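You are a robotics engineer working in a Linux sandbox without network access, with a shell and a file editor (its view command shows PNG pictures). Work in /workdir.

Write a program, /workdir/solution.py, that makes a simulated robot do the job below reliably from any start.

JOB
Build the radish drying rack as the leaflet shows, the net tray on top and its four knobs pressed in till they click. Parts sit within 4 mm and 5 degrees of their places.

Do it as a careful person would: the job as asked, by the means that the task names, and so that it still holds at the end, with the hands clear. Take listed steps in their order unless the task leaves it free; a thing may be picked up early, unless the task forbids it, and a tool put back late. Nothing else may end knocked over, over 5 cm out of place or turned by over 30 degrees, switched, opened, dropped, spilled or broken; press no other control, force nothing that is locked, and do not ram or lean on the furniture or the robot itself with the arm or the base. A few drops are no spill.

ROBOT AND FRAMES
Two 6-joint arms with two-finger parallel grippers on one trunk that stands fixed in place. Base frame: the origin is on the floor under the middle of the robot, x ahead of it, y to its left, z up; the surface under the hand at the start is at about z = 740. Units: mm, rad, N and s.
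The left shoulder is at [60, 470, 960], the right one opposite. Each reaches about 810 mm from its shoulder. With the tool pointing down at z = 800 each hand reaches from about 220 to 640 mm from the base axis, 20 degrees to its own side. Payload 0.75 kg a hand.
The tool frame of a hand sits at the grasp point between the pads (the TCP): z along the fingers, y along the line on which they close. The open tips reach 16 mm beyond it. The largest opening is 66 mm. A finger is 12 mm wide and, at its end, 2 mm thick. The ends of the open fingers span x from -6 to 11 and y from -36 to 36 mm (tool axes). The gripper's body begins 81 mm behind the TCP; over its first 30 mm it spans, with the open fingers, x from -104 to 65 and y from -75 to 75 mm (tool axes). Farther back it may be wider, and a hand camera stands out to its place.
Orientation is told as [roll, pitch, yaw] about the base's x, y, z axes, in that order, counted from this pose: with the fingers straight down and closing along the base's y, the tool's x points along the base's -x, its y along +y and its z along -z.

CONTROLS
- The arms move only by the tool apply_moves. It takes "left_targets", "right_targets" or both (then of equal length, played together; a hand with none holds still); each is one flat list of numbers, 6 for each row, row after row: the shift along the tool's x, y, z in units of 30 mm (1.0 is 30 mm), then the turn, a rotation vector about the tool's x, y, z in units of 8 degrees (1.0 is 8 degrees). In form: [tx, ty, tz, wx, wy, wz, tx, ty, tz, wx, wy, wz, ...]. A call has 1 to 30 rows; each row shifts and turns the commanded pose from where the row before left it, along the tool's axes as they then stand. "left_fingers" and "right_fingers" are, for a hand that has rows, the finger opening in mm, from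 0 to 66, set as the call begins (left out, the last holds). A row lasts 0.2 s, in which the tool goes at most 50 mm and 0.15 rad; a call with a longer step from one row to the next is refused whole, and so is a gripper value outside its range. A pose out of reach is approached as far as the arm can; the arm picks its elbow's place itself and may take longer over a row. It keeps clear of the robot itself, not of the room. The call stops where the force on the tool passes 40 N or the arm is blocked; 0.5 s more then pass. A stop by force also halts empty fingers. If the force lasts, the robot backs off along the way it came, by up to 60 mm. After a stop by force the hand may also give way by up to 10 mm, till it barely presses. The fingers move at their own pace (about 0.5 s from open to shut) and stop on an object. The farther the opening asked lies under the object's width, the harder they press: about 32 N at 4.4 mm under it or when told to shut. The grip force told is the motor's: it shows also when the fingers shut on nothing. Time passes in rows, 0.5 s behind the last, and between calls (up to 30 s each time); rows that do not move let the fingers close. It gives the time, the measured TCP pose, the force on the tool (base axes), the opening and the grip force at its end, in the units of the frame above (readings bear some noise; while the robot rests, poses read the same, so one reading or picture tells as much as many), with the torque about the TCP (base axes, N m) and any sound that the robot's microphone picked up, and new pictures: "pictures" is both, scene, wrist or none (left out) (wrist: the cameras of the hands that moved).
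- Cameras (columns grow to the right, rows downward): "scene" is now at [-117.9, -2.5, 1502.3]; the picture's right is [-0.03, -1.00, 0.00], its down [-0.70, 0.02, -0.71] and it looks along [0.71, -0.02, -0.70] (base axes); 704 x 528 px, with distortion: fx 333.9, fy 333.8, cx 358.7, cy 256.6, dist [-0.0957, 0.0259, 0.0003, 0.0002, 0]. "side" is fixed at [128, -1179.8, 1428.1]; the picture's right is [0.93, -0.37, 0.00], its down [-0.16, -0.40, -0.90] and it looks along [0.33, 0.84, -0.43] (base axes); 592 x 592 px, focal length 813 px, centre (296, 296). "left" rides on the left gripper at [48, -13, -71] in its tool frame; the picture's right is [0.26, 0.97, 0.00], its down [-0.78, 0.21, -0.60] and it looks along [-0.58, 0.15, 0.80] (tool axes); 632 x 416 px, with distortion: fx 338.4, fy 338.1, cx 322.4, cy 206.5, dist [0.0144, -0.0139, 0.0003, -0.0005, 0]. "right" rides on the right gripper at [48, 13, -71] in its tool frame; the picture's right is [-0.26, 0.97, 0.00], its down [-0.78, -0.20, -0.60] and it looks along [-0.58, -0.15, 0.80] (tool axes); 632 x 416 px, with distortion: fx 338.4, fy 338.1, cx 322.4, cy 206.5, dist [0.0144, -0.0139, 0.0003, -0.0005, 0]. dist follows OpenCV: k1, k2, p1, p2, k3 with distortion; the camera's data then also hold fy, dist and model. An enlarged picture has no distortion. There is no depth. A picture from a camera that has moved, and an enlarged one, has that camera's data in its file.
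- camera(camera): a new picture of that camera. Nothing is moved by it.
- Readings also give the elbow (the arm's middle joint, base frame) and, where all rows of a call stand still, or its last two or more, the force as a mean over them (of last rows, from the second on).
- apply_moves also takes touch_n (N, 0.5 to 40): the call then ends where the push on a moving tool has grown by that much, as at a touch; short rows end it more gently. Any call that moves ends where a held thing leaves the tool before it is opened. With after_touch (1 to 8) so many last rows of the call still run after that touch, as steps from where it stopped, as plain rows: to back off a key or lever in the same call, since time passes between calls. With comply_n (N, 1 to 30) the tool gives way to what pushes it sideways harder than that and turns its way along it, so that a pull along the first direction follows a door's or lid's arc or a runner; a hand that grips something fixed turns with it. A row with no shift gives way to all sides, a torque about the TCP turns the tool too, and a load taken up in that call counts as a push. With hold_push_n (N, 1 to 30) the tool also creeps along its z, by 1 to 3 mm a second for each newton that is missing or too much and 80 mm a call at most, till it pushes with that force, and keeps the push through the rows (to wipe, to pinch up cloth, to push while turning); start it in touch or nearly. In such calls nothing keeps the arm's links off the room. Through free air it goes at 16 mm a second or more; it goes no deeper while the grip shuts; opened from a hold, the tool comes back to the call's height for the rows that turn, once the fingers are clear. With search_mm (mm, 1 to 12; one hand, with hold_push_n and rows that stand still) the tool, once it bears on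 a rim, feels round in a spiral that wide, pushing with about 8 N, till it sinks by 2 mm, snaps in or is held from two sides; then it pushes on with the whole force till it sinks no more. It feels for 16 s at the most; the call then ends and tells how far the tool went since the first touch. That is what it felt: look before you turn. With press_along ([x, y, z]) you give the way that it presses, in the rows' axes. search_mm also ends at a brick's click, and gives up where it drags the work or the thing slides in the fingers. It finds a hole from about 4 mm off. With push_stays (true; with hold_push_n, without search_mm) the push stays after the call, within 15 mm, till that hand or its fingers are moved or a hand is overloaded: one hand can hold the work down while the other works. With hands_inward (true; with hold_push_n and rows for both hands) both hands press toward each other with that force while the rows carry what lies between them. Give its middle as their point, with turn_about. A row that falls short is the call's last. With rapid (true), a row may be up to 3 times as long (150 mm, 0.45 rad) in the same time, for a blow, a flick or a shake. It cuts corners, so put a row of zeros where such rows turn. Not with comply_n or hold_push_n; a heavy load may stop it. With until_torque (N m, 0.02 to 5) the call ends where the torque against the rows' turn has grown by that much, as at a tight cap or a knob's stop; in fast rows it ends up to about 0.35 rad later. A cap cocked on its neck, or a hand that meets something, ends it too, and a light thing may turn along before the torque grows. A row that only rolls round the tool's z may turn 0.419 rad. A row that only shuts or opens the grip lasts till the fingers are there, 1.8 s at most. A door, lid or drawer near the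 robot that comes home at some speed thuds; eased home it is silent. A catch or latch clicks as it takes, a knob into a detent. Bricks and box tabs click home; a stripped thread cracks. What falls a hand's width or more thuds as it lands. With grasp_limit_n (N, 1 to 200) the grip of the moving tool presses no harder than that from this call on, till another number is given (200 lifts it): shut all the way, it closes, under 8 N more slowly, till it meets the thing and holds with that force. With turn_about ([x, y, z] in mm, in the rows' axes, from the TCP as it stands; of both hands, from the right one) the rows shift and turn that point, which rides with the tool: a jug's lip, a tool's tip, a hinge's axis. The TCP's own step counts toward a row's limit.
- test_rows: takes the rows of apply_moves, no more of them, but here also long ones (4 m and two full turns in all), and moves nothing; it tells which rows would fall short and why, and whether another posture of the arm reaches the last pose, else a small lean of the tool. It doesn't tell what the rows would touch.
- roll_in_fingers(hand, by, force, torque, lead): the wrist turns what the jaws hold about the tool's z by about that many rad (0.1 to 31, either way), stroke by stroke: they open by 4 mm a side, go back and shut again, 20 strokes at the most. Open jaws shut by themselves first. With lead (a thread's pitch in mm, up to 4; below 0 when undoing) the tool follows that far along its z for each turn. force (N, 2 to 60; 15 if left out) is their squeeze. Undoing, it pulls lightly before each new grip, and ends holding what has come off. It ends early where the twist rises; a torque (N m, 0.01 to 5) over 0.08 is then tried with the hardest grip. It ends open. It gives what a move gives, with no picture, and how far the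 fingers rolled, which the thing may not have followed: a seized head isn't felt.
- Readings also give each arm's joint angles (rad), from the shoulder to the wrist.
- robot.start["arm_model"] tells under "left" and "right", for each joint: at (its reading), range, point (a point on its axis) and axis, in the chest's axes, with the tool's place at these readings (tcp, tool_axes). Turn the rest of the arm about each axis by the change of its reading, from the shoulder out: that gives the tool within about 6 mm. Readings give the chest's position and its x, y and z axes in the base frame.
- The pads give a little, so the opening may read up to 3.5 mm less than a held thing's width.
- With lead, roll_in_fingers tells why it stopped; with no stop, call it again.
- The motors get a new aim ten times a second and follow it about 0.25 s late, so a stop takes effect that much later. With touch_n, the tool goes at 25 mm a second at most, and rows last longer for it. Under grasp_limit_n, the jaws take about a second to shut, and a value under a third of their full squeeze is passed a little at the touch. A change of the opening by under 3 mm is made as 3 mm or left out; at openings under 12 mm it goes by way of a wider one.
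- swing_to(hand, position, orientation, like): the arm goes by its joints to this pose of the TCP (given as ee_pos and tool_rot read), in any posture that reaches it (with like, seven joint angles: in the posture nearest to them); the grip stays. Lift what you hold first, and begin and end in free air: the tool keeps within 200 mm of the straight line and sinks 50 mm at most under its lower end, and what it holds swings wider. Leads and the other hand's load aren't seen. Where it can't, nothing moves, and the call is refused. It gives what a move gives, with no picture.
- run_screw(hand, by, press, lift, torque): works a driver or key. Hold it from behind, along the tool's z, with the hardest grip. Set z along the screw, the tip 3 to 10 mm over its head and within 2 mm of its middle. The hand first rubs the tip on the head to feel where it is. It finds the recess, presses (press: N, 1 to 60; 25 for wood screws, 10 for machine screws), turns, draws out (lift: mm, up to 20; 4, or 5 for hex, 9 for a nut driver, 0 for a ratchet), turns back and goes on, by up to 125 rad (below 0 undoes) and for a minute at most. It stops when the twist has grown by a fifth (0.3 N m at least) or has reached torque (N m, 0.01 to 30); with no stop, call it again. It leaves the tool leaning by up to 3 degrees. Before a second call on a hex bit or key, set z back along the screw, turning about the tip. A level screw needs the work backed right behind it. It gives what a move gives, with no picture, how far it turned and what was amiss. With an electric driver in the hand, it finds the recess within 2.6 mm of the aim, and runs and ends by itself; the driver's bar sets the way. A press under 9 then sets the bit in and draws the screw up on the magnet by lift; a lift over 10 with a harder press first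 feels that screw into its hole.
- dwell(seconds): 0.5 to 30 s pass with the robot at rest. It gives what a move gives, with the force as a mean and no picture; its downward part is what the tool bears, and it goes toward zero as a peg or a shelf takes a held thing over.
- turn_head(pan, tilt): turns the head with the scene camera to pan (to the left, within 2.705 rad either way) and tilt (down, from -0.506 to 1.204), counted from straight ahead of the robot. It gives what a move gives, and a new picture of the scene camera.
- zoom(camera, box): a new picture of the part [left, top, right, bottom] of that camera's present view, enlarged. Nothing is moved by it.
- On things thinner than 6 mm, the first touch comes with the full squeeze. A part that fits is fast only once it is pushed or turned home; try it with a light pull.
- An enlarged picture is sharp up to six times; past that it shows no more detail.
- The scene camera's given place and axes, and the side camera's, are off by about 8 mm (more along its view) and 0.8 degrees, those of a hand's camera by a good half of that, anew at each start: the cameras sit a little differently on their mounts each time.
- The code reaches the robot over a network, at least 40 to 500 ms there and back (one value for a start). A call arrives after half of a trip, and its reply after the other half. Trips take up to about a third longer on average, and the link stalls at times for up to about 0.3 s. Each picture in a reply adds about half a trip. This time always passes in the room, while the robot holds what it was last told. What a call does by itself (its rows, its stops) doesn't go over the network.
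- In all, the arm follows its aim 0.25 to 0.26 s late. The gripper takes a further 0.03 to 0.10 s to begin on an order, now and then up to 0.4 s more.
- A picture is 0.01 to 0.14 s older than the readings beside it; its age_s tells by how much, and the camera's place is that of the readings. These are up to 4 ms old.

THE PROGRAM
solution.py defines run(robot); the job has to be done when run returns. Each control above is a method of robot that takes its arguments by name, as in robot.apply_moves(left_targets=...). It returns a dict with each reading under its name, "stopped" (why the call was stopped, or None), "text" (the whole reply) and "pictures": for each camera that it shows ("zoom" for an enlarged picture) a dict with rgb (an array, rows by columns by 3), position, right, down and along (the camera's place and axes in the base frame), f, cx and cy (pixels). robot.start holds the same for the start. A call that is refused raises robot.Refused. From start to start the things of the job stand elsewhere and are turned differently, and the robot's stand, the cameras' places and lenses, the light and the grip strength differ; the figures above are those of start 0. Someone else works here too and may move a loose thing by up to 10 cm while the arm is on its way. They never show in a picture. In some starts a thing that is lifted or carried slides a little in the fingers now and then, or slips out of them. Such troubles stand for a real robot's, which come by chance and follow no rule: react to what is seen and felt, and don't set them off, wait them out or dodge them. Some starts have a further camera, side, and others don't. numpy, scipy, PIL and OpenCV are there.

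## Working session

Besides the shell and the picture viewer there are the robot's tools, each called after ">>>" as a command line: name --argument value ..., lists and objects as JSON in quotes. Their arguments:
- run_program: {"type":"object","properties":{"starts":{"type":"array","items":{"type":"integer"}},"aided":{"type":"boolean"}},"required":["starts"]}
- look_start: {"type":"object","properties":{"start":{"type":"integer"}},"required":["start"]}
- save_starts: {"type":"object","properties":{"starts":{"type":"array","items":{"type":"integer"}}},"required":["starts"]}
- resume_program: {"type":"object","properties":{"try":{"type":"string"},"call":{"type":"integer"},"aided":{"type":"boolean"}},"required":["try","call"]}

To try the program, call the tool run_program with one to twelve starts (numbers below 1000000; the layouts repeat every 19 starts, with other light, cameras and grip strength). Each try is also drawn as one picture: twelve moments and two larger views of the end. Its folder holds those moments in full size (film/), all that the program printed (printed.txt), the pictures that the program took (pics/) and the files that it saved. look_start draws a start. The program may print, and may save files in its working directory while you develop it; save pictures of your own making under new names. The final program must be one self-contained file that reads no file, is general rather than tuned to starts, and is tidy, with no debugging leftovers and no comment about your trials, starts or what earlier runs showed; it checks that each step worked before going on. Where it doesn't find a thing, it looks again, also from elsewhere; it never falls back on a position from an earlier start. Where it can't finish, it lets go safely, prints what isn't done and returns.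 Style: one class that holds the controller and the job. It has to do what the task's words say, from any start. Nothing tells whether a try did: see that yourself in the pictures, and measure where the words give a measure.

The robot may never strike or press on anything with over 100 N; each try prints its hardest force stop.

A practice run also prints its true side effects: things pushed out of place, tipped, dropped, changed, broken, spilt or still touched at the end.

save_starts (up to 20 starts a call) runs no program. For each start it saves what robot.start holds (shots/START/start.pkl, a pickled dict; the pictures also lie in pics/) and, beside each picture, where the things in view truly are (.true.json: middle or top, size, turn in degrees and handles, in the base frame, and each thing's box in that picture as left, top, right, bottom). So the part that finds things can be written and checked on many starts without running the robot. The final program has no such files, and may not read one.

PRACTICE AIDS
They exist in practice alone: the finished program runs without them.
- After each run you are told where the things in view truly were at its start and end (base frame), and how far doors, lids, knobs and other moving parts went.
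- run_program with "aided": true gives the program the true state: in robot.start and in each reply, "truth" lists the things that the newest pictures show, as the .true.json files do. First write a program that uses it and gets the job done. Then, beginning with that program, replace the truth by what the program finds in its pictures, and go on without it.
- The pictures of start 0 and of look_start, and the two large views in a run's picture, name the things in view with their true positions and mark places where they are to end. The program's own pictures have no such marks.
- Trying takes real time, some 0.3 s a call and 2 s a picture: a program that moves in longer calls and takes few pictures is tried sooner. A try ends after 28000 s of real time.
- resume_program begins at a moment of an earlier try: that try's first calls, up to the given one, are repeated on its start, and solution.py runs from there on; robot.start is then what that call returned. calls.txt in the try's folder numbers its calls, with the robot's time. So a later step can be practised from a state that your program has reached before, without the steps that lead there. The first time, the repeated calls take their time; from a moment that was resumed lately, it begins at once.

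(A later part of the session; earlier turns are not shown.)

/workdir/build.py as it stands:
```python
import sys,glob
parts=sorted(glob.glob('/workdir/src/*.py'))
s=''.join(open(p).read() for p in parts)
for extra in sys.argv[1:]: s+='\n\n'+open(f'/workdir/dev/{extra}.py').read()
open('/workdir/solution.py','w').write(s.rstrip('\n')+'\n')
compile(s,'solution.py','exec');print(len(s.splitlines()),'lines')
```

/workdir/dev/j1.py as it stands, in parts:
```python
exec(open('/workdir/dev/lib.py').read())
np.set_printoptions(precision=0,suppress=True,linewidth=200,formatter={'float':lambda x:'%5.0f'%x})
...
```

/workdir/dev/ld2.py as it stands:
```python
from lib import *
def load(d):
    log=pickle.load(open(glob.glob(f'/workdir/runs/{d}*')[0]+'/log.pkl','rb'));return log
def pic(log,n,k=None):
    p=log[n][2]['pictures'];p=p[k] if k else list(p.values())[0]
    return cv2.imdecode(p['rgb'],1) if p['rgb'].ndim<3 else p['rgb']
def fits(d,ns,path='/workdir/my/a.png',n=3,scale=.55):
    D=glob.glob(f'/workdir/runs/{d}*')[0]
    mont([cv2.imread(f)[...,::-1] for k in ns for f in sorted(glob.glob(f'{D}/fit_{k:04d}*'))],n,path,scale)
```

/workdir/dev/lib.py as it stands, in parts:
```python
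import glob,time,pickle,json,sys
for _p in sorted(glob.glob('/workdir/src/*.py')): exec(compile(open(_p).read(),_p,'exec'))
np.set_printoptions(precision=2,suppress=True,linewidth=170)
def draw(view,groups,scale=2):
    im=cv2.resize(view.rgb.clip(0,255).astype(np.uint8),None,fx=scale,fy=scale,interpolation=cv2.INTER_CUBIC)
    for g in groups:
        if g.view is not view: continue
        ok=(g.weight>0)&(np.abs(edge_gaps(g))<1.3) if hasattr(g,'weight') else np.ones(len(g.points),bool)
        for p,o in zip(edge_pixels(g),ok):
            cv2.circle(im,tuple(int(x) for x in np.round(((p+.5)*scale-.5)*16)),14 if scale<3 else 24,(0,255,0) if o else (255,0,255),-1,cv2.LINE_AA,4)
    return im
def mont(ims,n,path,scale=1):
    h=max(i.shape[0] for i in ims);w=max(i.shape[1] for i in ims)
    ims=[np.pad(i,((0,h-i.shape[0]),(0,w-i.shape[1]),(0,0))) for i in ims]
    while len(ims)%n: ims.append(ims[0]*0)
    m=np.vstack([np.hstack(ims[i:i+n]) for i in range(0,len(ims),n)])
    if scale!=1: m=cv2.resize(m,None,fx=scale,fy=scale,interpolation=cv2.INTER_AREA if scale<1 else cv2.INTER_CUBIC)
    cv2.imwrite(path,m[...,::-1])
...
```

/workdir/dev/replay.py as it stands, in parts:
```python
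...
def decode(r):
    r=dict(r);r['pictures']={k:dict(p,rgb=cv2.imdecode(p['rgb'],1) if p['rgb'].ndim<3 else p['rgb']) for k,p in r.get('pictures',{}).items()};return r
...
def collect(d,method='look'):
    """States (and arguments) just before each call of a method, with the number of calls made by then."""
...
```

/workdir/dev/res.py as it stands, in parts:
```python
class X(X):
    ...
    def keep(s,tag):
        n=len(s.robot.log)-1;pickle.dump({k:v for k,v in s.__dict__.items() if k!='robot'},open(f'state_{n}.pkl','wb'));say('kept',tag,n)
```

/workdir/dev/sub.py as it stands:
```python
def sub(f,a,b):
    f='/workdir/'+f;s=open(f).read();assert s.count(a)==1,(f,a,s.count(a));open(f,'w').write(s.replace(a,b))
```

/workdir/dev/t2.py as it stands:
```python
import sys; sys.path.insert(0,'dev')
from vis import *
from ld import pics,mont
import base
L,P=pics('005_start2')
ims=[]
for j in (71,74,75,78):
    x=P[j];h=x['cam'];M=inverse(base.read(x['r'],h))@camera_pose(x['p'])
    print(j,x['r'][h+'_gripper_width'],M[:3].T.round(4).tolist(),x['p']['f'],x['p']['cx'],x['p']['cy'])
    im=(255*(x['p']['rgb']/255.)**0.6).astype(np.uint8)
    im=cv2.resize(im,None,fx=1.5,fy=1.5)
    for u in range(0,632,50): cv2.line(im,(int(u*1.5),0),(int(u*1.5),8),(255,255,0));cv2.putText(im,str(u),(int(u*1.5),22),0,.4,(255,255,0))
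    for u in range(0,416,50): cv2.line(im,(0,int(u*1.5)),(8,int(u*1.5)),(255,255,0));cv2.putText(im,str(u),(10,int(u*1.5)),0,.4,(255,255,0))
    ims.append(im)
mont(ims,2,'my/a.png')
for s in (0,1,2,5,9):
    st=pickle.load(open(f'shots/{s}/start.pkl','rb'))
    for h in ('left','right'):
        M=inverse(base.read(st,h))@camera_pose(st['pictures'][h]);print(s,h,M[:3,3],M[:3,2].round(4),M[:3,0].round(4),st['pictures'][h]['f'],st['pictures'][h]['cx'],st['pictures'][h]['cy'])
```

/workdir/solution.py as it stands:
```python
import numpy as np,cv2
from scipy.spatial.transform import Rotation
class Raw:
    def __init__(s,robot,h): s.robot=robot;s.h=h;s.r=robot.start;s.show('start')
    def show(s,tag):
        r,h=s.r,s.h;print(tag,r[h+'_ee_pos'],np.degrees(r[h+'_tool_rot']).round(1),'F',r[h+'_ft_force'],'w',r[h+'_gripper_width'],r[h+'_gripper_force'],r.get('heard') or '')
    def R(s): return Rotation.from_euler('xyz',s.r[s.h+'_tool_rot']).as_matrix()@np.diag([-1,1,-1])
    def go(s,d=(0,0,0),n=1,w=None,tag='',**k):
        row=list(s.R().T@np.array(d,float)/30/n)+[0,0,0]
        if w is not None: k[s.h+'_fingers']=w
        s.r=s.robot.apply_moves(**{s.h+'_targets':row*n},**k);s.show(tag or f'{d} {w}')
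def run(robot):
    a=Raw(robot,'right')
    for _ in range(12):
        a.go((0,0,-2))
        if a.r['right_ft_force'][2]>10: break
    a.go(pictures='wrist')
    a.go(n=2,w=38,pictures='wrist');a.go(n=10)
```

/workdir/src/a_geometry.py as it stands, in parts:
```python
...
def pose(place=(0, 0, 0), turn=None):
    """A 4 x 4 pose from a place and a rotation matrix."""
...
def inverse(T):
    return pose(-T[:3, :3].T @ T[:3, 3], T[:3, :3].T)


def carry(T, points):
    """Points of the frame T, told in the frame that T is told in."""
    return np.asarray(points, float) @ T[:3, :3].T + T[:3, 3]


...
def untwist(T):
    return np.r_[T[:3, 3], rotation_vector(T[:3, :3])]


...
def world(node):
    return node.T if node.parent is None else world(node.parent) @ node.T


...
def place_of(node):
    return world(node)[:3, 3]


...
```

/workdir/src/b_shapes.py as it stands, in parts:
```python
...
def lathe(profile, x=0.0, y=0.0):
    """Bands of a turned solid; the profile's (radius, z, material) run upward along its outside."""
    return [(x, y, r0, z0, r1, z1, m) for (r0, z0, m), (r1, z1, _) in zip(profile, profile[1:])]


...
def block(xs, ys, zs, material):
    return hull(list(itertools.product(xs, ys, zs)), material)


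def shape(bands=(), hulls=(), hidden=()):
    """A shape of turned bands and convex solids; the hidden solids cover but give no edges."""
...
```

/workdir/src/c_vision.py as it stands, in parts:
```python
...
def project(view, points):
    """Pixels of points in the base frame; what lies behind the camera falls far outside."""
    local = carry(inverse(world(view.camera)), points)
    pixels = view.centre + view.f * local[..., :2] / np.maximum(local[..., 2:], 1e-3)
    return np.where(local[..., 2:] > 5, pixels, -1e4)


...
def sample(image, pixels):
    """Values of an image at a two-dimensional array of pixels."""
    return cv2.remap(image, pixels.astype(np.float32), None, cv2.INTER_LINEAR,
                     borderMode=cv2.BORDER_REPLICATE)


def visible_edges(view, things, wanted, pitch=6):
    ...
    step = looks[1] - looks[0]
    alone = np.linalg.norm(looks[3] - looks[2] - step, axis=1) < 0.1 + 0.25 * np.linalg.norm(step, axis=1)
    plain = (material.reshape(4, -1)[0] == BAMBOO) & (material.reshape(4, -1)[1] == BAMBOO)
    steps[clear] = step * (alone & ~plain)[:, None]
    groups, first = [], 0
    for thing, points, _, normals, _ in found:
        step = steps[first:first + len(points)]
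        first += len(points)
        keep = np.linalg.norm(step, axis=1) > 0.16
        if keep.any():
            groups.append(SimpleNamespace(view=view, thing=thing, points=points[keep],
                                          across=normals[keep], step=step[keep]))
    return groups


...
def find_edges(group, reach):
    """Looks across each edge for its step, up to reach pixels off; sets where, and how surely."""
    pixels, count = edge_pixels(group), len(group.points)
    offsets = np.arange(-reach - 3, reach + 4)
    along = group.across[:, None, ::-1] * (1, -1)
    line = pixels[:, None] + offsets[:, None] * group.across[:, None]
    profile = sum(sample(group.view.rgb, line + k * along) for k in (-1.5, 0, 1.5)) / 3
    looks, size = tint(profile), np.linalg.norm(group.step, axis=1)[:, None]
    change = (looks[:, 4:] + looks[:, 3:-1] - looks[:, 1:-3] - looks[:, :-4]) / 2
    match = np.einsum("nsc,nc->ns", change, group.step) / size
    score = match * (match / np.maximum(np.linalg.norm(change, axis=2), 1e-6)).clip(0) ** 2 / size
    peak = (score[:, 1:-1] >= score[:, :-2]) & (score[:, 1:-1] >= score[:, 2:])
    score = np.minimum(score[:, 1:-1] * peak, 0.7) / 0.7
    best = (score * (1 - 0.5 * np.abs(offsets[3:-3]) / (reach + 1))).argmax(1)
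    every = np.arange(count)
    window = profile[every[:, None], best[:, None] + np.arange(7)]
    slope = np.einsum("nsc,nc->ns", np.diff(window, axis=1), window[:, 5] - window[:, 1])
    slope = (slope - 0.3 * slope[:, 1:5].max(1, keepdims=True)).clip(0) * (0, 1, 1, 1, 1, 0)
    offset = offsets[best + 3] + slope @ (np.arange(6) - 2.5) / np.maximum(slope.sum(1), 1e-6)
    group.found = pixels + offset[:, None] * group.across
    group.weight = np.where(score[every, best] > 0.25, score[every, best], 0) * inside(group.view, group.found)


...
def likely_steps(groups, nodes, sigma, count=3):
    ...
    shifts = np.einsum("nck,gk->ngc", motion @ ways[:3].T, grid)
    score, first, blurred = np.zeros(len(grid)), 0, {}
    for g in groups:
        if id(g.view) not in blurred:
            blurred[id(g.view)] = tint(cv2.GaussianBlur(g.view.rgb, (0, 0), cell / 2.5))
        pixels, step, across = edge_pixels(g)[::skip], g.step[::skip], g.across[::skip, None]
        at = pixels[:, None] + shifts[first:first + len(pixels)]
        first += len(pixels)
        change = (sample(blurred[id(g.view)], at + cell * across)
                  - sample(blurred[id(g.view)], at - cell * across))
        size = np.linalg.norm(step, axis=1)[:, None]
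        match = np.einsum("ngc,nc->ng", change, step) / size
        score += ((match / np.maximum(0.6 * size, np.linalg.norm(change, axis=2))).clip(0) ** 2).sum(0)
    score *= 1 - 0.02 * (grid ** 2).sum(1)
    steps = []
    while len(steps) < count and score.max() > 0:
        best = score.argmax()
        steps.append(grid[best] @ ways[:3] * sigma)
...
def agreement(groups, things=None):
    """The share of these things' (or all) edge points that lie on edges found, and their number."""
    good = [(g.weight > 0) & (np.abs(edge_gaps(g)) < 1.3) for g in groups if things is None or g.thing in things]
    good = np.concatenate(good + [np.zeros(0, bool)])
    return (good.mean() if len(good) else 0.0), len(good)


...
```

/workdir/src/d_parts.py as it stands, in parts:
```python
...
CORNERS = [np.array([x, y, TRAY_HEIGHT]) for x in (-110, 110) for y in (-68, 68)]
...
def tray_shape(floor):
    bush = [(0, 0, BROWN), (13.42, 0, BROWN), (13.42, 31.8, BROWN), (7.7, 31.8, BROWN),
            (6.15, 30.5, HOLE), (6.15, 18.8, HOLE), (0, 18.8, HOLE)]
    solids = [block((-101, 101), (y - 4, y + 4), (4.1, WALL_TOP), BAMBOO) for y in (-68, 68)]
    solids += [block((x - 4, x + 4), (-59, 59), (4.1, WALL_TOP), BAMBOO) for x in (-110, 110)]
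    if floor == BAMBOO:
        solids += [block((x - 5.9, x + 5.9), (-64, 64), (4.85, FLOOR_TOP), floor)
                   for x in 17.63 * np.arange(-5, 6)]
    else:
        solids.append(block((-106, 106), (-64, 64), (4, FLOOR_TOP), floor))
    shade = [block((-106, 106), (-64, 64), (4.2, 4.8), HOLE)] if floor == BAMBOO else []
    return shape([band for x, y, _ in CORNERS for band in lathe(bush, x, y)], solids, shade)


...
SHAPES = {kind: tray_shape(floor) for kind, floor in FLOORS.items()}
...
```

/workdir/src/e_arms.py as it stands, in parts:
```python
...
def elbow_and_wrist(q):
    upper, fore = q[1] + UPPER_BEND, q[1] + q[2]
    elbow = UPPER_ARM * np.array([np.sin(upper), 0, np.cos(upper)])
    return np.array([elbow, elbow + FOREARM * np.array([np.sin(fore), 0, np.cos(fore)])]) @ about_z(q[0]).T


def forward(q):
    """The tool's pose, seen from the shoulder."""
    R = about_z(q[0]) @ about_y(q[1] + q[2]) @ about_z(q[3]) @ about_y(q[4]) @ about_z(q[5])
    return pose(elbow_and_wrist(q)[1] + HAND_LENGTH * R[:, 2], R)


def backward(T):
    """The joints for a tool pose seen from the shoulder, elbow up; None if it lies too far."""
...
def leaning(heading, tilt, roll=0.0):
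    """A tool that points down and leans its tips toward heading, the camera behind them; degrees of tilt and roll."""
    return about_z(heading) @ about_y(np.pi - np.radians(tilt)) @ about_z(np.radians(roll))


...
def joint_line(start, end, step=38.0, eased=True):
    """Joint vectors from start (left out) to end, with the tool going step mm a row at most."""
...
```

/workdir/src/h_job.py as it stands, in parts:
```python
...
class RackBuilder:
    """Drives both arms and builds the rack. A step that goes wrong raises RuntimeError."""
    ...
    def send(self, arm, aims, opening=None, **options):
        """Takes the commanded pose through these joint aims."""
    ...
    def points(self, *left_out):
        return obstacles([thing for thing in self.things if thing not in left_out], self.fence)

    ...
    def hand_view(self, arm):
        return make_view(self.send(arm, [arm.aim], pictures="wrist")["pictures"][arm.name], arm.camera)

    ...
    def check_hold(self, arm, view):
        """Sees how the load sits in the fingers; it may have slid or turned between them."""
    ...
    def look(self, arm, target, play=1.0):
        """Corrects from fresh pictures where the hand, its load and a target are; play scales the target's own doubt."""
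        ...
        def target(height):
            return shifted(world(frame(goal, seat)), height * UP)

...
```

```bash
cd /workdir && cat > dev/x2.py <<'E'
def moment(q):
    e,w=elbow_and_wrist(np.r_[0,q[1:]]);T=forward(np.r_[0,q[1:]])
    return 9.81e-3*(0.8*0.66*e[0]+0.79*(e[0]+0.33*(w[0]-e[0]))+0.32*(e[0]+0.82*(w[0]-e[0]))+1.12*w[0]+ (0.41*45+0.115*95+0.42*115+0.17*160)*T[0,2]),T[0,3]
def run(robot):
    np.set_printoptions(precision=3,suppress=True,linewidth=200)
    b=RackBuilder(robot);a=b.arms[0]
    def go(q,tag,n=1):
        try: r=b.send(a,joint_line(a.aim,q,20)+[q]*n)
        except RuntimeError as e: print(e);return
        print(tag,'q1 %.3f lag %.3f'%(a.q[1],a.q[1]-a.aim[1]),'q2 lag %.3f'%(a.q[2]-a.aim[2]),'M %.2f reach %.0f'%moment(a.q),'F',a.force,'T',r['left_torque'])
    for reach in (380,460,500,530,560,590):
        T=pose((reach*np.cos(0.1),reach*np.sin(0.1),-40),leaning(0.1,0))
        q=backward(T);print('reach',reach,q)
        go(q-(0,0.06,0,0,0,0),'above');go(q,'down ')
        for d in (0.03,0.06,0.09): go(q-(0,d,0,0,0,0),'up %.2f'%d)
E
python build.py x2
```

```text
1786 lines
```

>>> resume_program --try "026_start46" --call 66

```text
start 46: the program crashed; ended at 218 s after 25 calls; force stops 0; side effects: rack base is still touched; picture: runs/032_start46/film.png
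truly, at the start (base frame, mm): drip tray middle [495.0, 68.0, 756.0], turned 143.0 degrees; slatted tray middle [621.0, 443.0, 756.0], turned -12.0 degrees; net tray middle [436.0, -367.0, 756.0], turned 29.0 degrees; bamboo post middle [448.0, 281.0, 785.0], turned -91.0 degrees; bamboo post middle [459.0, -111.0, 785.0], turned -89.0 degrees; bamboo post middle [496.0, 280.0, 785.0], turned -91.0 degrees; bamboo post middle [507.0, -111.0, 785.0], turned -89.0 degrees; bamboo post middle [544.0, 279.0, 785.0], turned -91.0 degrees; bamboo post middle [555.0, -110.0, 785.0], turned -89.0 degrees; bamboo post middle [592.0, 278.0, 785.0], turned -91.0 degrees; bamboo post middle [603.0, -109.0, 785.0], turned -89.0 degrees; corner knob middle [299.0, 353.0, 752.0], turned -80.0 degrees; corner knob middle [346.0, -203.0, 752.0], turned -167.0 degrees; corner knob middle [306.0, 175.0, 752.0], turned 73.0 degrees; corner knob middle [459.0, -186.0, 752.0], turned -1.0 degrees; peg board middle [483.0, -111.0, 748.0], turned -89.0 degrees
truly, at the end (base frame, mm): drip tray middle [609.0, 594.0, 949.0], turned -174.0 degrees; slatted tray middle [621.0, 443.0, 756.0], turned -12.0 degrees; net tray middle [436.0, -367.0, 756.0], turned 29.0 degrees; bamboo post middle [448.0, 281.0, 785.0], turned -91.0 degrees; bamboo post middle [459.0, -111.0, 785.0], turned -89.0 degrees; bamboo post middle [496.0, 280.0, 785.0], turned -91.0 degrees; bamboo post middle [507.0, -111.0, 785.0], turned -89.0 degrees; bamboo post middle [544.0, 279.0, 785.0], turned -91.0 degrees; bamboo post middle [555.0, -110.0, 785.0], turned -89.0 degrees; bamboo post middle [592.0, 278.0, 785.0], turned -91.0 degrees; bamboo post middle [603.0, -109.0, 785.0], turned -89.0 degrees;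 corner knob middle [299.0, 353.0, 752.0], turned -80.0 degrees; corner knob middle [346.0, -203.0, 752.0], turned -167.0 degrees; corner knob middle [306.0, 175.0, 752.0], turned 73.0 degrees; corner knob middle [459.0, -186.0, 752.0], turned -1.0 degrees; mortar middle [860.0, 630.0, 785.0], turned -90.0 degrees
.07, 0.04]
down  q1 0.387 lag -0.023 q2 lag 0.012 M 9.18 reach 455 F [-4.1 -0.3 -4.9] T [-0.34, -0.07, 0.0]
up 0.03 q1 0.387 lag 0.007 q2 lag 0.012 M 9.18 reach 455 F [ 0.6  0.4 -6.4] T [-0.32, -0.02, -0.03]
up 0.06 q1 0.358 lag 0.008 q2 lag 0.012 M 9.05 reach 456 F [ 1.2  0.3 -6. ] T [-0.38, -0.09, 0.04]
up 0.09 q1 0.328 lag 0.008 q2 lag 0.012 M 8.90 reach 456 F [ 1.2 -0.9 -5.5] T [-0.36, -0.1, 0.03]
reach 500 [0.1   0.548 1.242 0.    1.352 0.   ]
above q1 0.471 lag -0.017 q2 lag 0.002 M 9.97 reach 498 F [-4.8 -1.7 -6. ] T [-0.33, -0.09, 0.02]
down  q1 0.524 lag -0.024 q2 lag 0.001 M 10.20 reach 497 F [-2.2  0.3 -4.3] T [-0.33, -0.03, -0.01]
up 0.03 q1 0.524 lag 0.006 q2 lag 0.001 M 10.20 reach 496 F [ 0.  -0.6 -6.2] T [-0.34, -0.11, -0.02]
up 0.06 q1 0.504 lag 0.016 q2 lag -0.005 M 10.12 reach 498 F [ 0.6 -0.6 -6.5] T [-0.39, -0.04, 0.03]
up 0.09 q1 0.473 lag 0.015 q2 lag -0.006 M 9.99 reach 500 F [ 4.7  0.6 -4.2] T [-0.38, -0.01, 0.03]
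reach 530 [0.1   0.668 1.033 0.    1.441 0.   ]
above q1 0.586 lag -0.022 q2 lag 0.009 M 10.72 reach 527 F [-5.  -0.7 -5.5] T [-0.31, -0.08, 0.0]
down  q1 0.646 lag -0.022 q2 lag 0.007 M 10.98 reach 527 F [-3.9 -0.5 -4.9] T [-0.33, -0.08, -0.01]
up 0.03 q1 0.651 lag 0.013 q2 lag 0.002 M 11.00 reach 527 F [ 1.3  0.5 -7.1] T [-0.3, -0.1, 0.03]
up 0.06 q1 0.630 lag 0.022 q2 lag -0.000 M 10.92 reach 528 F [ 1.2  0.4 -6. ] T [-0.35, -0.1, 0.01]
up 0.09 q1 0.597 lag 0.019 q2 lag -0.000 M 10.78 reach 528 F [ 1.4  0.3 -5.7] T [-0.32, -0.12, 0.0]
reach 560 [ 0.1    0.82   0.755  0.     1.567 -0.   ]
above q1 0.744 lag -0.016 q2 lag 0.004 M 11.57 reach 558 F [-6.7 -1.2 -6. ] T [-0.32, -0.1, 0.0]
down  q1 0.801 lag -0.019 q2 lag -0.006 M 11.79 reach 558 F [ 0.2 -1.1 -3.7] T [-0.37, 0.06, -0.03]
up 0.03 q1 0.801 lag 0.011 q2 lag -0.006 M 11.79 reach 558 F [ 4.1 -0.2 -4.1] T [-0.29, -0.07, 0.02]
up 0.06 q1 0.789 lag 0.029 q2 lag -0.015 M 11.75 reach 559 F [ 2.   0.5 -5.7] T [-0.39, -0.11, 0.01]
up 0.09 q1 0.754 lag 0.024 q2 lag -0.013 M 11.61 reach 560 F [ 7.9  1.8 -3.6] T [-0.37, 0.03, 0.0]
reach 590 None
Traceback (most recent call last):
  File "solution.py", line 1785, in run
    go(q-(0,0.06,0,0,0,0),'above');go(q,'down ')
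       ~^~~~~~~~~~~~~~~~~
TypeError: unsupported operand type(s) for -: 'NoneType' and 'tuple'
```

```bash
cd /workdir/dev && cat > d2.py <<'E'
from ld2 import *
for d,lo,hi in (('026_start49',236,275),('010_start2',40,60),('018_start2',150,175)):
    log=load(d);print(d)
    for n in range(lo,min(hi,len(log))):
        name,k,r=log[n]
        if name!='apply_moves': continue
        h='left' if 'left_targets' in k else 'right'
        if r[h+'_gripper_width']<10: print(n,h[0],r[h+'_ee_pos'],'F',r[h+'_ft_force'],'T',r[h+'_torque'],r[h+'_gripper_width'],r[h+'_joint angles'][1])
E
python d2.py | awk 'NR%2==1' | head -40; grep -n "MOVE" ../runs/026_start49/dbg.txt
```

```text
026_start49
264 l [566.1, 199.9, 767.8] F [0.1, -0.1, -2.3] T [-0.16, -0.02, -0.04] 7.4 0.843
266 l [519.6, 111.3, 1016.3] F [5.4, -3.7, -0.4] T [0.03, -0.08, 0.01] 7.4 0.572
268 l [401.1, -93.5, 885.5] F [-2.8, 4.7, -0.5] T [-0.03, -0.05, -0.06] 7.4 0.911
271 l [401.3, -94.4, 877.1] F [2.2, -3.2, -0.6] T [0.2, -0.01, -0.04] 7.4 0.908
273 l [401.3, -93.4, 887.0] F [3.5, -2.3, -1.4] T [0.08, 0.14, -0.02] 7.4 0.881
010_start2
46 r [412.6, -49.2, 778.6] F [2.2, 2.4, -6.1] T [0.04, 0.2, 0.04] 7.8 0.89
48 r [396.5, -13.6, 787.7] F [-4.7, -5.3, -3.3] T [0.1, 0.31, 0.0] 8.4 0.925
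50 r [398.8, -17.3, 779.0] F [4.5, 4.5, -6.5] T [-0.05, 0.36, -0.01] 8.4 0.923
52 r [399.9, -17.6, 779.0] F [4.0, 6.4, -9.5] T [-0.07, 0.33, -0.01] 8.4 0.92
54 r [402.0, -13.5, 785.5] F [6.8, 10.1, -8.0] T [-0.08, 0.37, 0.0] 8.4 0.918
56 r [400.2, -15.5, 780.4] F [7.7, 8.6, -9.8] T [-0.07, 0.37, 0.01] 8.4 0.918
58 r [403.3, -11.6, 786.1] F [1.1, 0.6, -6.1] T [-0.03, 0.36, -0.02] 8.4 0.915
018_start2
157 r [564.9, -370.3, 788.2] F [0.4, 0.1, -4.6] T [0.08, -0.15, 0.05] 7.5 0.7
159 r [408.7, -11.3, 968.8] F [5.5, 6.3, -0.9] T [-0.06, 0.11, 0.02] 7.5 0.668
161 r [403.3, -11.9, 967.9] F [0.1, 0.5, -1.3] T [-0.07, 0.1, -0.02] 7.5 0.648
163 r [404.7, -10.6, 966.3] F [2.9, 3.5, -0.3] T [-0.06, 0.1, -0.03] 7.5 0.642
165 r [404.4, -11.1, 965.3] F [3.1, 3.9, -1.0] T [-0.06, 0.12, -0.02] 7.5 0.642
167 r [404.0, -11.6, 959.9] F [4.4, 4.3, -0.3] T [-0.07, 0.13, 0.05] 7.5 0.642
169 r [404.0, -11.9, 954.8] F [1.0, -0.1, -2.1] T [-0.07, 0.17, 0.05] 7.5 0.642
171 r [404.3, -11.3, 953.8] F [3.9, 4.0, -1.6] T [-0.09, 0.12, 0.05] 7.5 0.642
5:[48 146s] MOVE knob 358.4 -17.1 751.6 -> 330.0 180.0 751.6 left cost 1.3 tilt-in-hand 78
20:[83 208s] MOVE drip tray 514.2 -106.0 740.0 -> 460.0 -140.0 740.0 right cost 0.9 tilt-in-hand 0
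36:[125 272s] MOVE post 357.9 66.9 756.0 -> 530.4 -30.7 772.0 right cost 1.3 tilt-in-hand 26
53:[158 331s] MOVE post 406.2 66.1 756.0 -> 400.6 -31.4 772.0 left cost 0.9 tilt-in-hand 18
70:[195 388s] MOVE post 386.7 -322.3 756.0 -> 525.9 -254.9 772.0 right cost 1.0 tilt-in-hand 10
87:[227 439s] MOVE post 433.6 -322.4 756.0 -> 391.0 -250.8 772.0 right cost 1.0 tilt-in-hand 10
104:[251 472s] MOVE slatted tray 589.4 258.4 740.0 -> 463.2 -143.7 830.0 left cost 3.1 tilt-in-hand 33
124:[309 567s] MOVE post 452.7 67.5 756.0 -> 536.4 -36.7 862.0 left cost 2.0 tilt-in-hand 42
139:[343 632s] MOVE post 633.7 795.4 1003.9 -> 536.9 -36.9 862.0 left cost 0.7 tilt-in-hand 42
150:[363 677s] MOVE post 633.7 793.4 1006.7 -> 536.5 -36.4 862.0 left cost 0.9 tilt-in-hand 42
161:[388 727s] MOVE post 629.7 791.6 1012.0 -> 536.7 -36.5 862.0 left cost 1.3 tilt-in-hand 42
172:[414 778s] MOVE post 633.0 792.1 1012.9 -> 537.0 -36.8 862.0 left cost 1.3 tilt-in-hand 42
183:[434 823s] MOVE post 632.9 793.9 999.4 -> 536.5 -36.5 862.0 left cost 0.8 tilt-in-hand 42
```

```bash
cd /workdir && grep -v "square" runs/026_start38/dbg.txt | sed -n '/^\[2[89][0-9]/,$p' | cut -c1-200 | head -40; cat my/t2.py
```

```text
[280 471s]     settle z=20.5 n=3 off 0.3 -0.3 0.4 F -1.3 0.7 4.4
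[281 472s]   look l drip tray rel 0.3 -0.3 0.3 moved 0.6 -0.2 0.0 a=0.96/113 all=0.96/113  hold -0.0 0.0 -0.1 -0.0 -0.1 0.0 a=0.55/98
[283 474s]     settle z=19.7 n=2 off 0.1 0.0 1.1 F -3.1 3.3 6.9
[283 474s]   lower True 0.1 -0.0 0.8 0.2 -0.3 0.2
[286 478s]   look l post rel -0.4 0.4 0.1 moved -0.3 0.4 0.2 a=0.67/86 all=0.80/290 
[286 478s]   left OK 110.0 67.8 32.2 tilt 0.7
[286 478s] MOVE post 484.6 -111.6 756.0 -> 461.6 -26.4 772.0 right cost 0.9 tilt-in-hand 18
[289 491s]   look r post rel -0.3 -1.1 0.2 moved -0.4 -0.9 0.0 a=0.97/86 all=0.98/204 
[296 498s]     settle z=60.4 n=5 off 0.7 -0.5 0.5 F -0.7 -0.6 -0.2
[297 499s]   grip 17.4
[301 504s]   look r drip tray rel -2.9 -1.4 1.0 moved -2.8 -1.6 -0.0 a=0.80/86 all=0.80/86  hold 0.2 -0.3 0.1 -0.5 -0.1 0.1 a=0.71/133
[305 508s]     settle z=35.0 n=3 off 0.2 -0.5 0.9 F -3.7 -3.3 0.5
[308 511s]     settle z=29.0 n=3 off 0.3 -0.3 -0.1 F -2.4 -2.6 0.7
[311 513s]     settle z=26.0 n=3 off 1.7 1.2 0.5 F 1.3 2.5 0.0
[312 514s]     settle z=23.0 n=1 off -0.3 0.0 -0.1 F 3.0 2.8 0.4
[314 516s]     settle z=20.5 n=2 off -0.5 -0.1 0.0 F 1.0 1.9 0.6
[315 516s]   look r drip tray rel -1.0 -1.6 -0.1 moved -0.9 -1.6 -0.0 a=0.80/90 all=0.80/90  hold -0.4 -0.0 -0.0 0.5 0.3 -0.2 a=0.59/150
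[317 518s]     settle z=19.7 n=2 off 0.4 -0.7 0.0 F 0.6 0.6 -0.2
[317 518s]   lower True 0.3 -0.6 -0.3 -0.6 0.5 0.4
[318 520s] HEARD thud
[320 522s] HEARD thud
[320 522s]   look r post rel -6.0 -1.8 0.4 moved -6.0 -1.8 0.1 a=0.74/92 all=0.70/305 
[320 522s]   left OK -109.9 -67.6 32.1 tilt 0.3
[320 522s] MOVE post 531.6 -104.8 756.0 -> 336.9 41.8 772.0 right cost 0.9 tilt-in-hand 18
[322 525s]   look r post rel -2.5 -1.3 -0.4 moved -2.2 -1.2 0.0 a=0.97/90 all=0.89/239 
[329 532s]     settle z=60.4 n=5 off -1.6 0.2 -1.8 F -3.2 -1.7 0.2
[330 533s]   grip 17.4
[334 542s]   look r drip tray rel -0.5 -0.5 0.7 moved -0.8 -0.7 -0.0 a=0.84/238 all=0.71/289  hold -0.6 0.5 -0.1 -0.4 0.2 0.1 a=0.64/132
[336 544s]     settle z=35.0 n=1 off -0.0 0.5 0.4 F 1.2 1.1 2.1
[337 545s]     settle z=29.0 n=1 off -0.4 -0.1 0.4 F -0.4 -1.1 2.3
[340 547s]     settle z=26.0 n=3 off 0.0 -0.4 -0.8 F -1.9 -2.7 -0.4
[342 549s]     settle z=23.0 n=2 off 0.1 -0.3 -0.5 F -1.3 -1.8 0.5
[343 550s]     settle z=20.5 n=1 off 0.0 -0.4 -0.5 F -2.4 -3.9 2.4
[344 550s]   look r drip tray rel 0.3 -0.9 0.2 moved 0.3 -0.4 -0.0 a=0.89/261 all=0.79/296  hold 0.1 0.0 -0.6 -0.1 -0.2 0.0 a=0.59/136
[346 552s]     settle z=19.7 n=2 off -0.0 0.6 1.0 F -2.8 -4.2 2.4
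[346 552s]   lower True 0.4 0.6 0.7 0.0 0.6 0.2
[349 556s]   look r post rel -0.4 0.9 -0.6 moved -0.5 0.5 -0.1 a=0.78/104 all=0.76/528 
[349 556s]   left OK -109.6 68.4 31.9 tilt 0.9
[349 556s] MOVE slatted tray 468.2 524.0 740.0 -> 452.5 96.6 830.0 left cost 0.7 tilt-in-hand 0
[353 570s]   look l slatted tray rel 0.9 -0.7 0.8 moved 0.7 -0.7 -0.0 a=0.62/633 all=0.62/633 
import sys;sys.path.insert(0,'/workdir/dev')
from ld2 import *
from replay import *
ims=[]
for d in ('026_start38','026_start46','026_start49'):
    log=load(d);last=None
    for n,s in collect(d):
        st,a=pickle.loads(s);arm=a[0];t=arm.held
        first=t is not None and last is None;last=t
        if not first or t.kind!='post': continue
        v=make_view(decode(log[n+1][2])['pictures'][arm.name],arm.camera)
        g=visible_edges(v,st['things']+arm.fingers,[t],5)
        for x in g: find_edges(x,2)
        v.rgb=255*(v.rgb/255)**.6;im=draw(v,g,1.5);c=project(v,carry(world(t),[30*UP]))[0]*1.5;x=int(c[0])-100
        im=im[:520,max(x,0):x+200].copy();cv2.putText(im,f'{d[-2:]} {n+1}',(2,515),0,.6,(255,255,0),2);ims.append(im)
mont(ims[:16],8,'/workdir/my/a.png',1)
```

```bash
cd /workdir && cat > dev/relook.py <<'E'
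# runs the present look() on the recorded states of earlier tries
from ld2 import *
from replay import decode,collect
import contextlib
_fit=fit;LAST={}
def spy(views,things,free,wanted=None,search=True):
    g,l=_fit(views,things,free,wanted,search);LAST.update(views=views,groups=g,left=l);return g,l
import lib;lib.fit=spy
def builder(log,n,s):
    st,a=pickle.loads(s);b=RackBuilder.__new__(RackBuilder);b.__dict__.update(st)
    for t in b.things: t.shape=SHAPES[t.kind]
    class Fake:
        k=n
        def __getattr__(s,name):
            def g(**k):
                Fake.k+=1;return decode(log[Fake.k][2])
            return g
    b.robot=Fake();b.head_picture=decode([l for l in log[:n] if l[0]=='turn_head'][-1][2])['pictures']['scene']
    return b,a
def states(*runs):
    for d in runs:
        log=load(d)
        for n,s in collect(d): yield d,n,log,s
def r_(v): return ' '.join(f'{x:5.1f}' for x in v)
def deg(x): return np.r_[x[:3],np.degrees(x[3:])]
E
cat > my/l1.py <<'E'
import sys;sys.path.insert(0,'/workdir/dev')
from relook import *
out={}
for d,n,log,s in states('026_start38','026_start46','026_start49'):
    b,a=builder(log,n,s);arm,target=a[:2];t=arm.held;h=t.T if t else None;H=arm.hand.T;W=world(target) if target else None
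    ch=b.check_hold;ha=[np.nan]
    def hook(arm,v):
        with contextlib.suppress(RuntimeError): ch(arm,v)
        ha[0]=agreement(LAST['groups'])[0]
    b.check_hold=hook
    err=''
    try: b.look(*a)
    except RuntimeError as e: err=str(e)
    except IndexError: continue
    g=LAST['groups'];rel=arm.hand.T[:3,:3]@(carry(inverse(arm.hand.T),place_of(target))-carry(inverse(H),W[:3,3])) if target else np.zeros(3)
    out[d[-2:],n]=(target.kind if target else None,t.kind if t else None,agreement(g,[target])[0] if target else np.nan,ha[0],rel,deg(untwist(t.T@inverse(h))) if t else np.zeros(6),err)
pickle.dump(out,open(f'/workdir/my/tmp/l1_{sys.argv[1]}.pkl','wb'))
E
mkdir -p my/tmp; time python my/l1.py old
python - <<'E'
import sys;sys.path.insert(0,'/workdir/dev')
from sub import sub
sub('src/c_vision.py','''        keep = np.linalg.norm(step, axis=1) > 0.16
        if keep.any():
            groups.append(SimpleNamespace(view=view, thing=thing, points=points[keep],
                                          across=normals[keep], step=step[keep]))''','''        keep = np.linalg.norm(step, axis=1) > 0.16
        trust = np.ones_like(step)  # where the colours differ clearly, brightness counts little
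        trust[:, 0] = np.interp(np.linalg.norm(step[:, 1:], axis=1), (0.25, 0.45), (1, 0.2))
        if keep.any():
            groups.append(SimpleNamespace(view=view, thing=thing, points=points[keep], across=normals[keep],
                                          step=(step * trust)[keep], trust=trust[keep, None]))''')
sub('src/c_vision.py','''    change = (looks[:, 4:] + looks[:, 3:-1] - looks[:, 1:-3] - looks[:, :-4]) / 2
''','''    change = group.trust * (looks[:, 4:] + looks[:, 3:-1] - looks[:, 1:-3] - looks[:, :-4]) / 2
''')
sub('src/c_vision.py','''        change = (sample(blurred[id(g.view)], at + cell * across)
                  - sample(blurred[id(g.view)], at - cell * across))''','''        looks = blurred[id(g.view)]
        change = g.trust[::skip] * (sample(looks, at + cell * across) - sample(looks, at - cell * across))''')
E
python my/l1.py A
python - <<'E'
import sys;sys.path.insert(0,'/workdir/dev')
from sub import sub
sub('src/d_parts.py','''    shade = [block((-106, 106), (-64, 64), (4.2, 4.8), HOLE)] if floor == BAMBOO else []
    return shape([band for x, y, _ in CORNERS for band in lathe(bush, x, y)], solids, shade)''','''    return shape([band for x, y, _ in CORNERS for band in lathe(bush, x, y)], solids)''')
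E
python my/l1.py B
cat > my/l2.py <<'E'
import pickle,sys,numpy as np
R=[pickle.load(open(f'/workdir/my/tmp/l1_{k}.pkl','rb')) for k in sys.argv[1:]]
groups={}
for k in R[0]: groups.setdefault(R[0][k][:2],[]).append(k)
for g,ks in groups.items():
    print(g,len(ks))
    for name,r in zip(sys.argv[1:],R):
        a=np.array([r[k][2] for k in ks]);h=np.array([r[k][3] for k in ks])
        print(f'   {name:4s} target mean {a.mean():.2f} min {a.min():.2f}  hold mean {h.mean():.2f} min {h.min():.2f} errs {sum(bool(r[k][6]) for k in ks)} maxdiff rel {max(np.abs(r[k][4]-R[0][k][4]).max() for k in ks):.1f} hold {max(np.abs(r[k][5]-R[0][k][5]).max() for k in ks):.1f}')
E
python my/l2.py old A B
```

```text
Traceback (most recent call last):
  File "/workdir/my/l1.py", line 12, in <module>
    try: b.look(*a)
         ~~~~~~^^^^
  File "/workdir/src/h_job.py", line 302, in look
    views.append(self.head_view(skins([target, arm.held]), lens))
                 ~~~~~~~~~~~~~~^^^^^^^^^^^^^^^^^^^^^^^^^^^^^^^^^
  File "/workdir/src/h_job.py", line 172, in head_view
    tiles = [self.robot.zoom(camera="scene", box=[int(v) for v in box])["pictures"]["zoom"] for box in boxes]
             ~~~~~~~~~~~~~~~~~~~~~~~~~~~~~~~~~~~~~~~~~~~~~~~~~~~~~~~~~~~~~~~~~~~~~~^^^^^^^^
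KeyError: 'zoom'

real	0m8.107s
user	0m7.612s
sys	0m0.621s
Traceback (most recent call last):
  File "/workdir/my/l1.py", line 12, in <module>
    try: b.look(*a)
         ~~~~~~^^^^
  File "/workdir/src/h_job.py", line 302, in look
    views.append(self.head_view(skins([target, arm.held]), lens))
                 ~~~~~~~~~~~~~~^^^^^^^^^^^^^^^^^^^^^^^^^^^^^^^^^
  File "/workdir/src/h_job.py", line 172, in head_view
    tiles = [self.robot.zoom(camera="scene", box=[int(v) for v in box])["pictures"]["zoom"] for box in boxes]
             ~~~~~~~~~~~~~~~~~~~~~~~~~~~~~~~~~~~~~~~~~~~~~~~~~~~~~~~~~~~~~~~~~~~~~~^^^^^^^^
KeyError: 'zoom'
Traceback (most recent call last):
  File "/workdir/my/l1.py", line 12, in <module>
    try: b.look(*a)
         ~~~~~~^^^^
  File "/workdir/src/h_job.py", line 302, in look
    views.append(self.head_view(skins([target, arm.held]), lens))
                 ~~~~~~~~~~~~~~^^^^^^^^^^^^^^^^^^^^^^^^^^^^^^^^^
  File "/workdir/src/h_job.py", line 172, in head_view
    tiles = [self.robot.zoom(camera="scene", box=[int(v) for v in box])["pictures"]["zoom"] for box in boxes]
             ~~~~~~~~~~~~~~~~~~~~~~~~~~~~~~~~~~~~~~~~~~~~~~~~~~~~~~~~~~~~~~~~~~~~~~^^^^^^^^
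KeyError: 'zoom'
Traceback (most recent call last):
  File "/workdir/my/l2.py", line 2, in <module>
    R=[pickle.load(open(f'/workdir/my/tmp/l1_{k}.pkl','rb')) for k in sys.argv[1:]]
                   ~~~~^^^^^^^^^^^^^^^^^^^^^^^^^^^^^^^^^^^^
FileNotFoundError: [Errno 2] No such file or directory: '/workdir/my/tmp/l1_old.pkl'
```

```bash
cd /workdir && python - <<'E'
import sys;sys.path.insert(0,'/workdir/dev')
from sub import sub
sub('my/l1.py','''    except IndexError: continue''','''    except (IndexError,KeyError): pass''')
sub('dev/lib.py','''for _p in sorted(glob.glob('/workdir/src/*.py')): exec''','''import os
for _p in sorted(glob.glob(os.environ.get('SRC','/workdir/src')+'/*.py')): exec''')
E
rm -rf /tmp/src_old; mkdir /tmp/src_old; sed '/^import pickle,time/,$d' runs/026_start38/solution.py > /tmp/src_old/a.py
(SRC=/tmp/src_old python my/l1.py old &  python my/l1.py B; wait); python my/l2.py old B
```

```text
('knob', None) 10
   old  target mean 0.91 min 0.82  hold mean nan min nan errs 0 maxdiff rel 0.0 hold 0.0
   B    target mean 0.90 min 0.82  hold mean nan min nan errs 0 maxdiff rel 0.0 hold 0.0
(None, 'knob') 5
   old  target mean nan min nan  hold mean 0.67 min 0.60 errs 0 maxdiff rel 0.0 hold 0.0
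   B    target mean nan min nan  hold mean 0.71 min 0.64 errs 0 maxdiff rel 0.0 hold 0.3
('drip tray', None) 7
   old  target mean 0.79 min 0.00  hold mean nan min nan errs 1 maxdiff rel 0.0 hold 0.0
   B    target mean 0.82 min 0.00  hold mean nan min nan errs 1 maxdiff rel 0.3 hold 0.0
(None, 'drip tray') 3
   old  target mean nan min nan  hold mean 0.85 min 0.63 errs 0 maxdiff rel 0.0 hold 0.0
   B    target mean nan min nan  hold mean 0.93 min 0.92 errs 0 maxdiff rel 0.0 hold 4.4
('post', None) 26
   old  target mean 0.87 min 0.65  hold mean nan min nan errs 0 maxdiff rel 0.0 hold 0.0
   B    target mean 0.87 min 0.66  hold mean nan min nan errs 0 maxdiff rel 0.2 hold 0.0
('drip tray', 'post') 24
   old  target mean 0.88 min 0.74  hold mean 0.66 min 0.42 errs 0 maxdiff rel 0.0 hold 0.0
   B    target mean 0.90 min 0.75  hold mean 0.63 min 0.41 errs 0 maxdiff rel 0.8 hold 0.4
('slatted tray', None) 5
   old  target mean 0.67 min 0.51  hold mean nan min nan errs 0 maxdiff rel 0.0 hold 0.0
   B    target mean 0.96 min 0.91  hold mean nan min nan errs 0 maxdiff rel 2.8 hold 0.0
('drip tray', 'slatted tray') 15
   old  target mean 0.19 min 0.00  hold mean 0.29 min 0.00 errs 0 maxdiff rel 0.0 hold 0.0
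   B    target mean 0.19 min 0.00  hold mean 0.92 min 0.82 errs 0 maxdiff rel 3.2 hold 12.4
(None, 'slatted tray') 1
   old  target mean nan min nan  hold mean 0.49 min 0.49 errs 0 maxdiff rel 0.0 hold 0.0
   B    target mean nan min nan  hold mean 0.95 min 0.95 errs 0 maxdiff rel 0.0 hold 0.3
('slatted tray', 'post') 12
   old  target mean 0.87 min 0.75  hold mean 0.41 min 0.30 errs 0 maxdiff rel 0.0 hold 0.0
   B    target mean 0.93 min 0.87  hold mean 0.56 min 0.42 errs 0 maxdiff rel 0.2 hold 1.5
(None, 'post') 1
   old  target mean nan min nan  hold mean 0.42 min 0.42 errs 0 maxdiff rel 0.0 hold 0.0
   B    target mean nan min nan  hold mean 0.67 min 0.67 errs 0 maxdiff rel 0.0 hold 1.5
```

```bash
cd /workdir && cat > my/l3.py <<'E'
import sys;sys.path.insert(0,'/workdir/dev')
from relook import *
ims=[]
for d,n,log,s in states('026_start38','026_start46','026_start49'):
    b,a=builder(log,n,s);arm,target=a[:2];t=arm.held
    if not t or t.kind!='post' or (d[-2:],n+1) not in {('38',301),('38',315),('38',334),('38',344),('46',139),('46',152),('49',322),('49',342),('49',143),('49',155)} and not (d[-2:]=='49' and 310<n<345): continue
    v=b.hand_view(arm);b.check_hold(arm,v);g=LAST['groups']
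    v.rgb=255*(v.rgb/255)**.6;im=draw(v,g,2);c=project(v,carry(world(t),[30*UP]))[0]*2;x=int(c[0])-130
    im=im[:700,max(x,0):x+260].copy();cv2.putText(im,f'{d[-2:]} {n+1} {agreement(g)[0]:.2f}',(2,690),0,.7,(255,255,0),2);ims.append(im)
mont(ims[:7],7,'/workdir/my/a.png',1)
E
python my/l3.py
```

```text
(no output)
```

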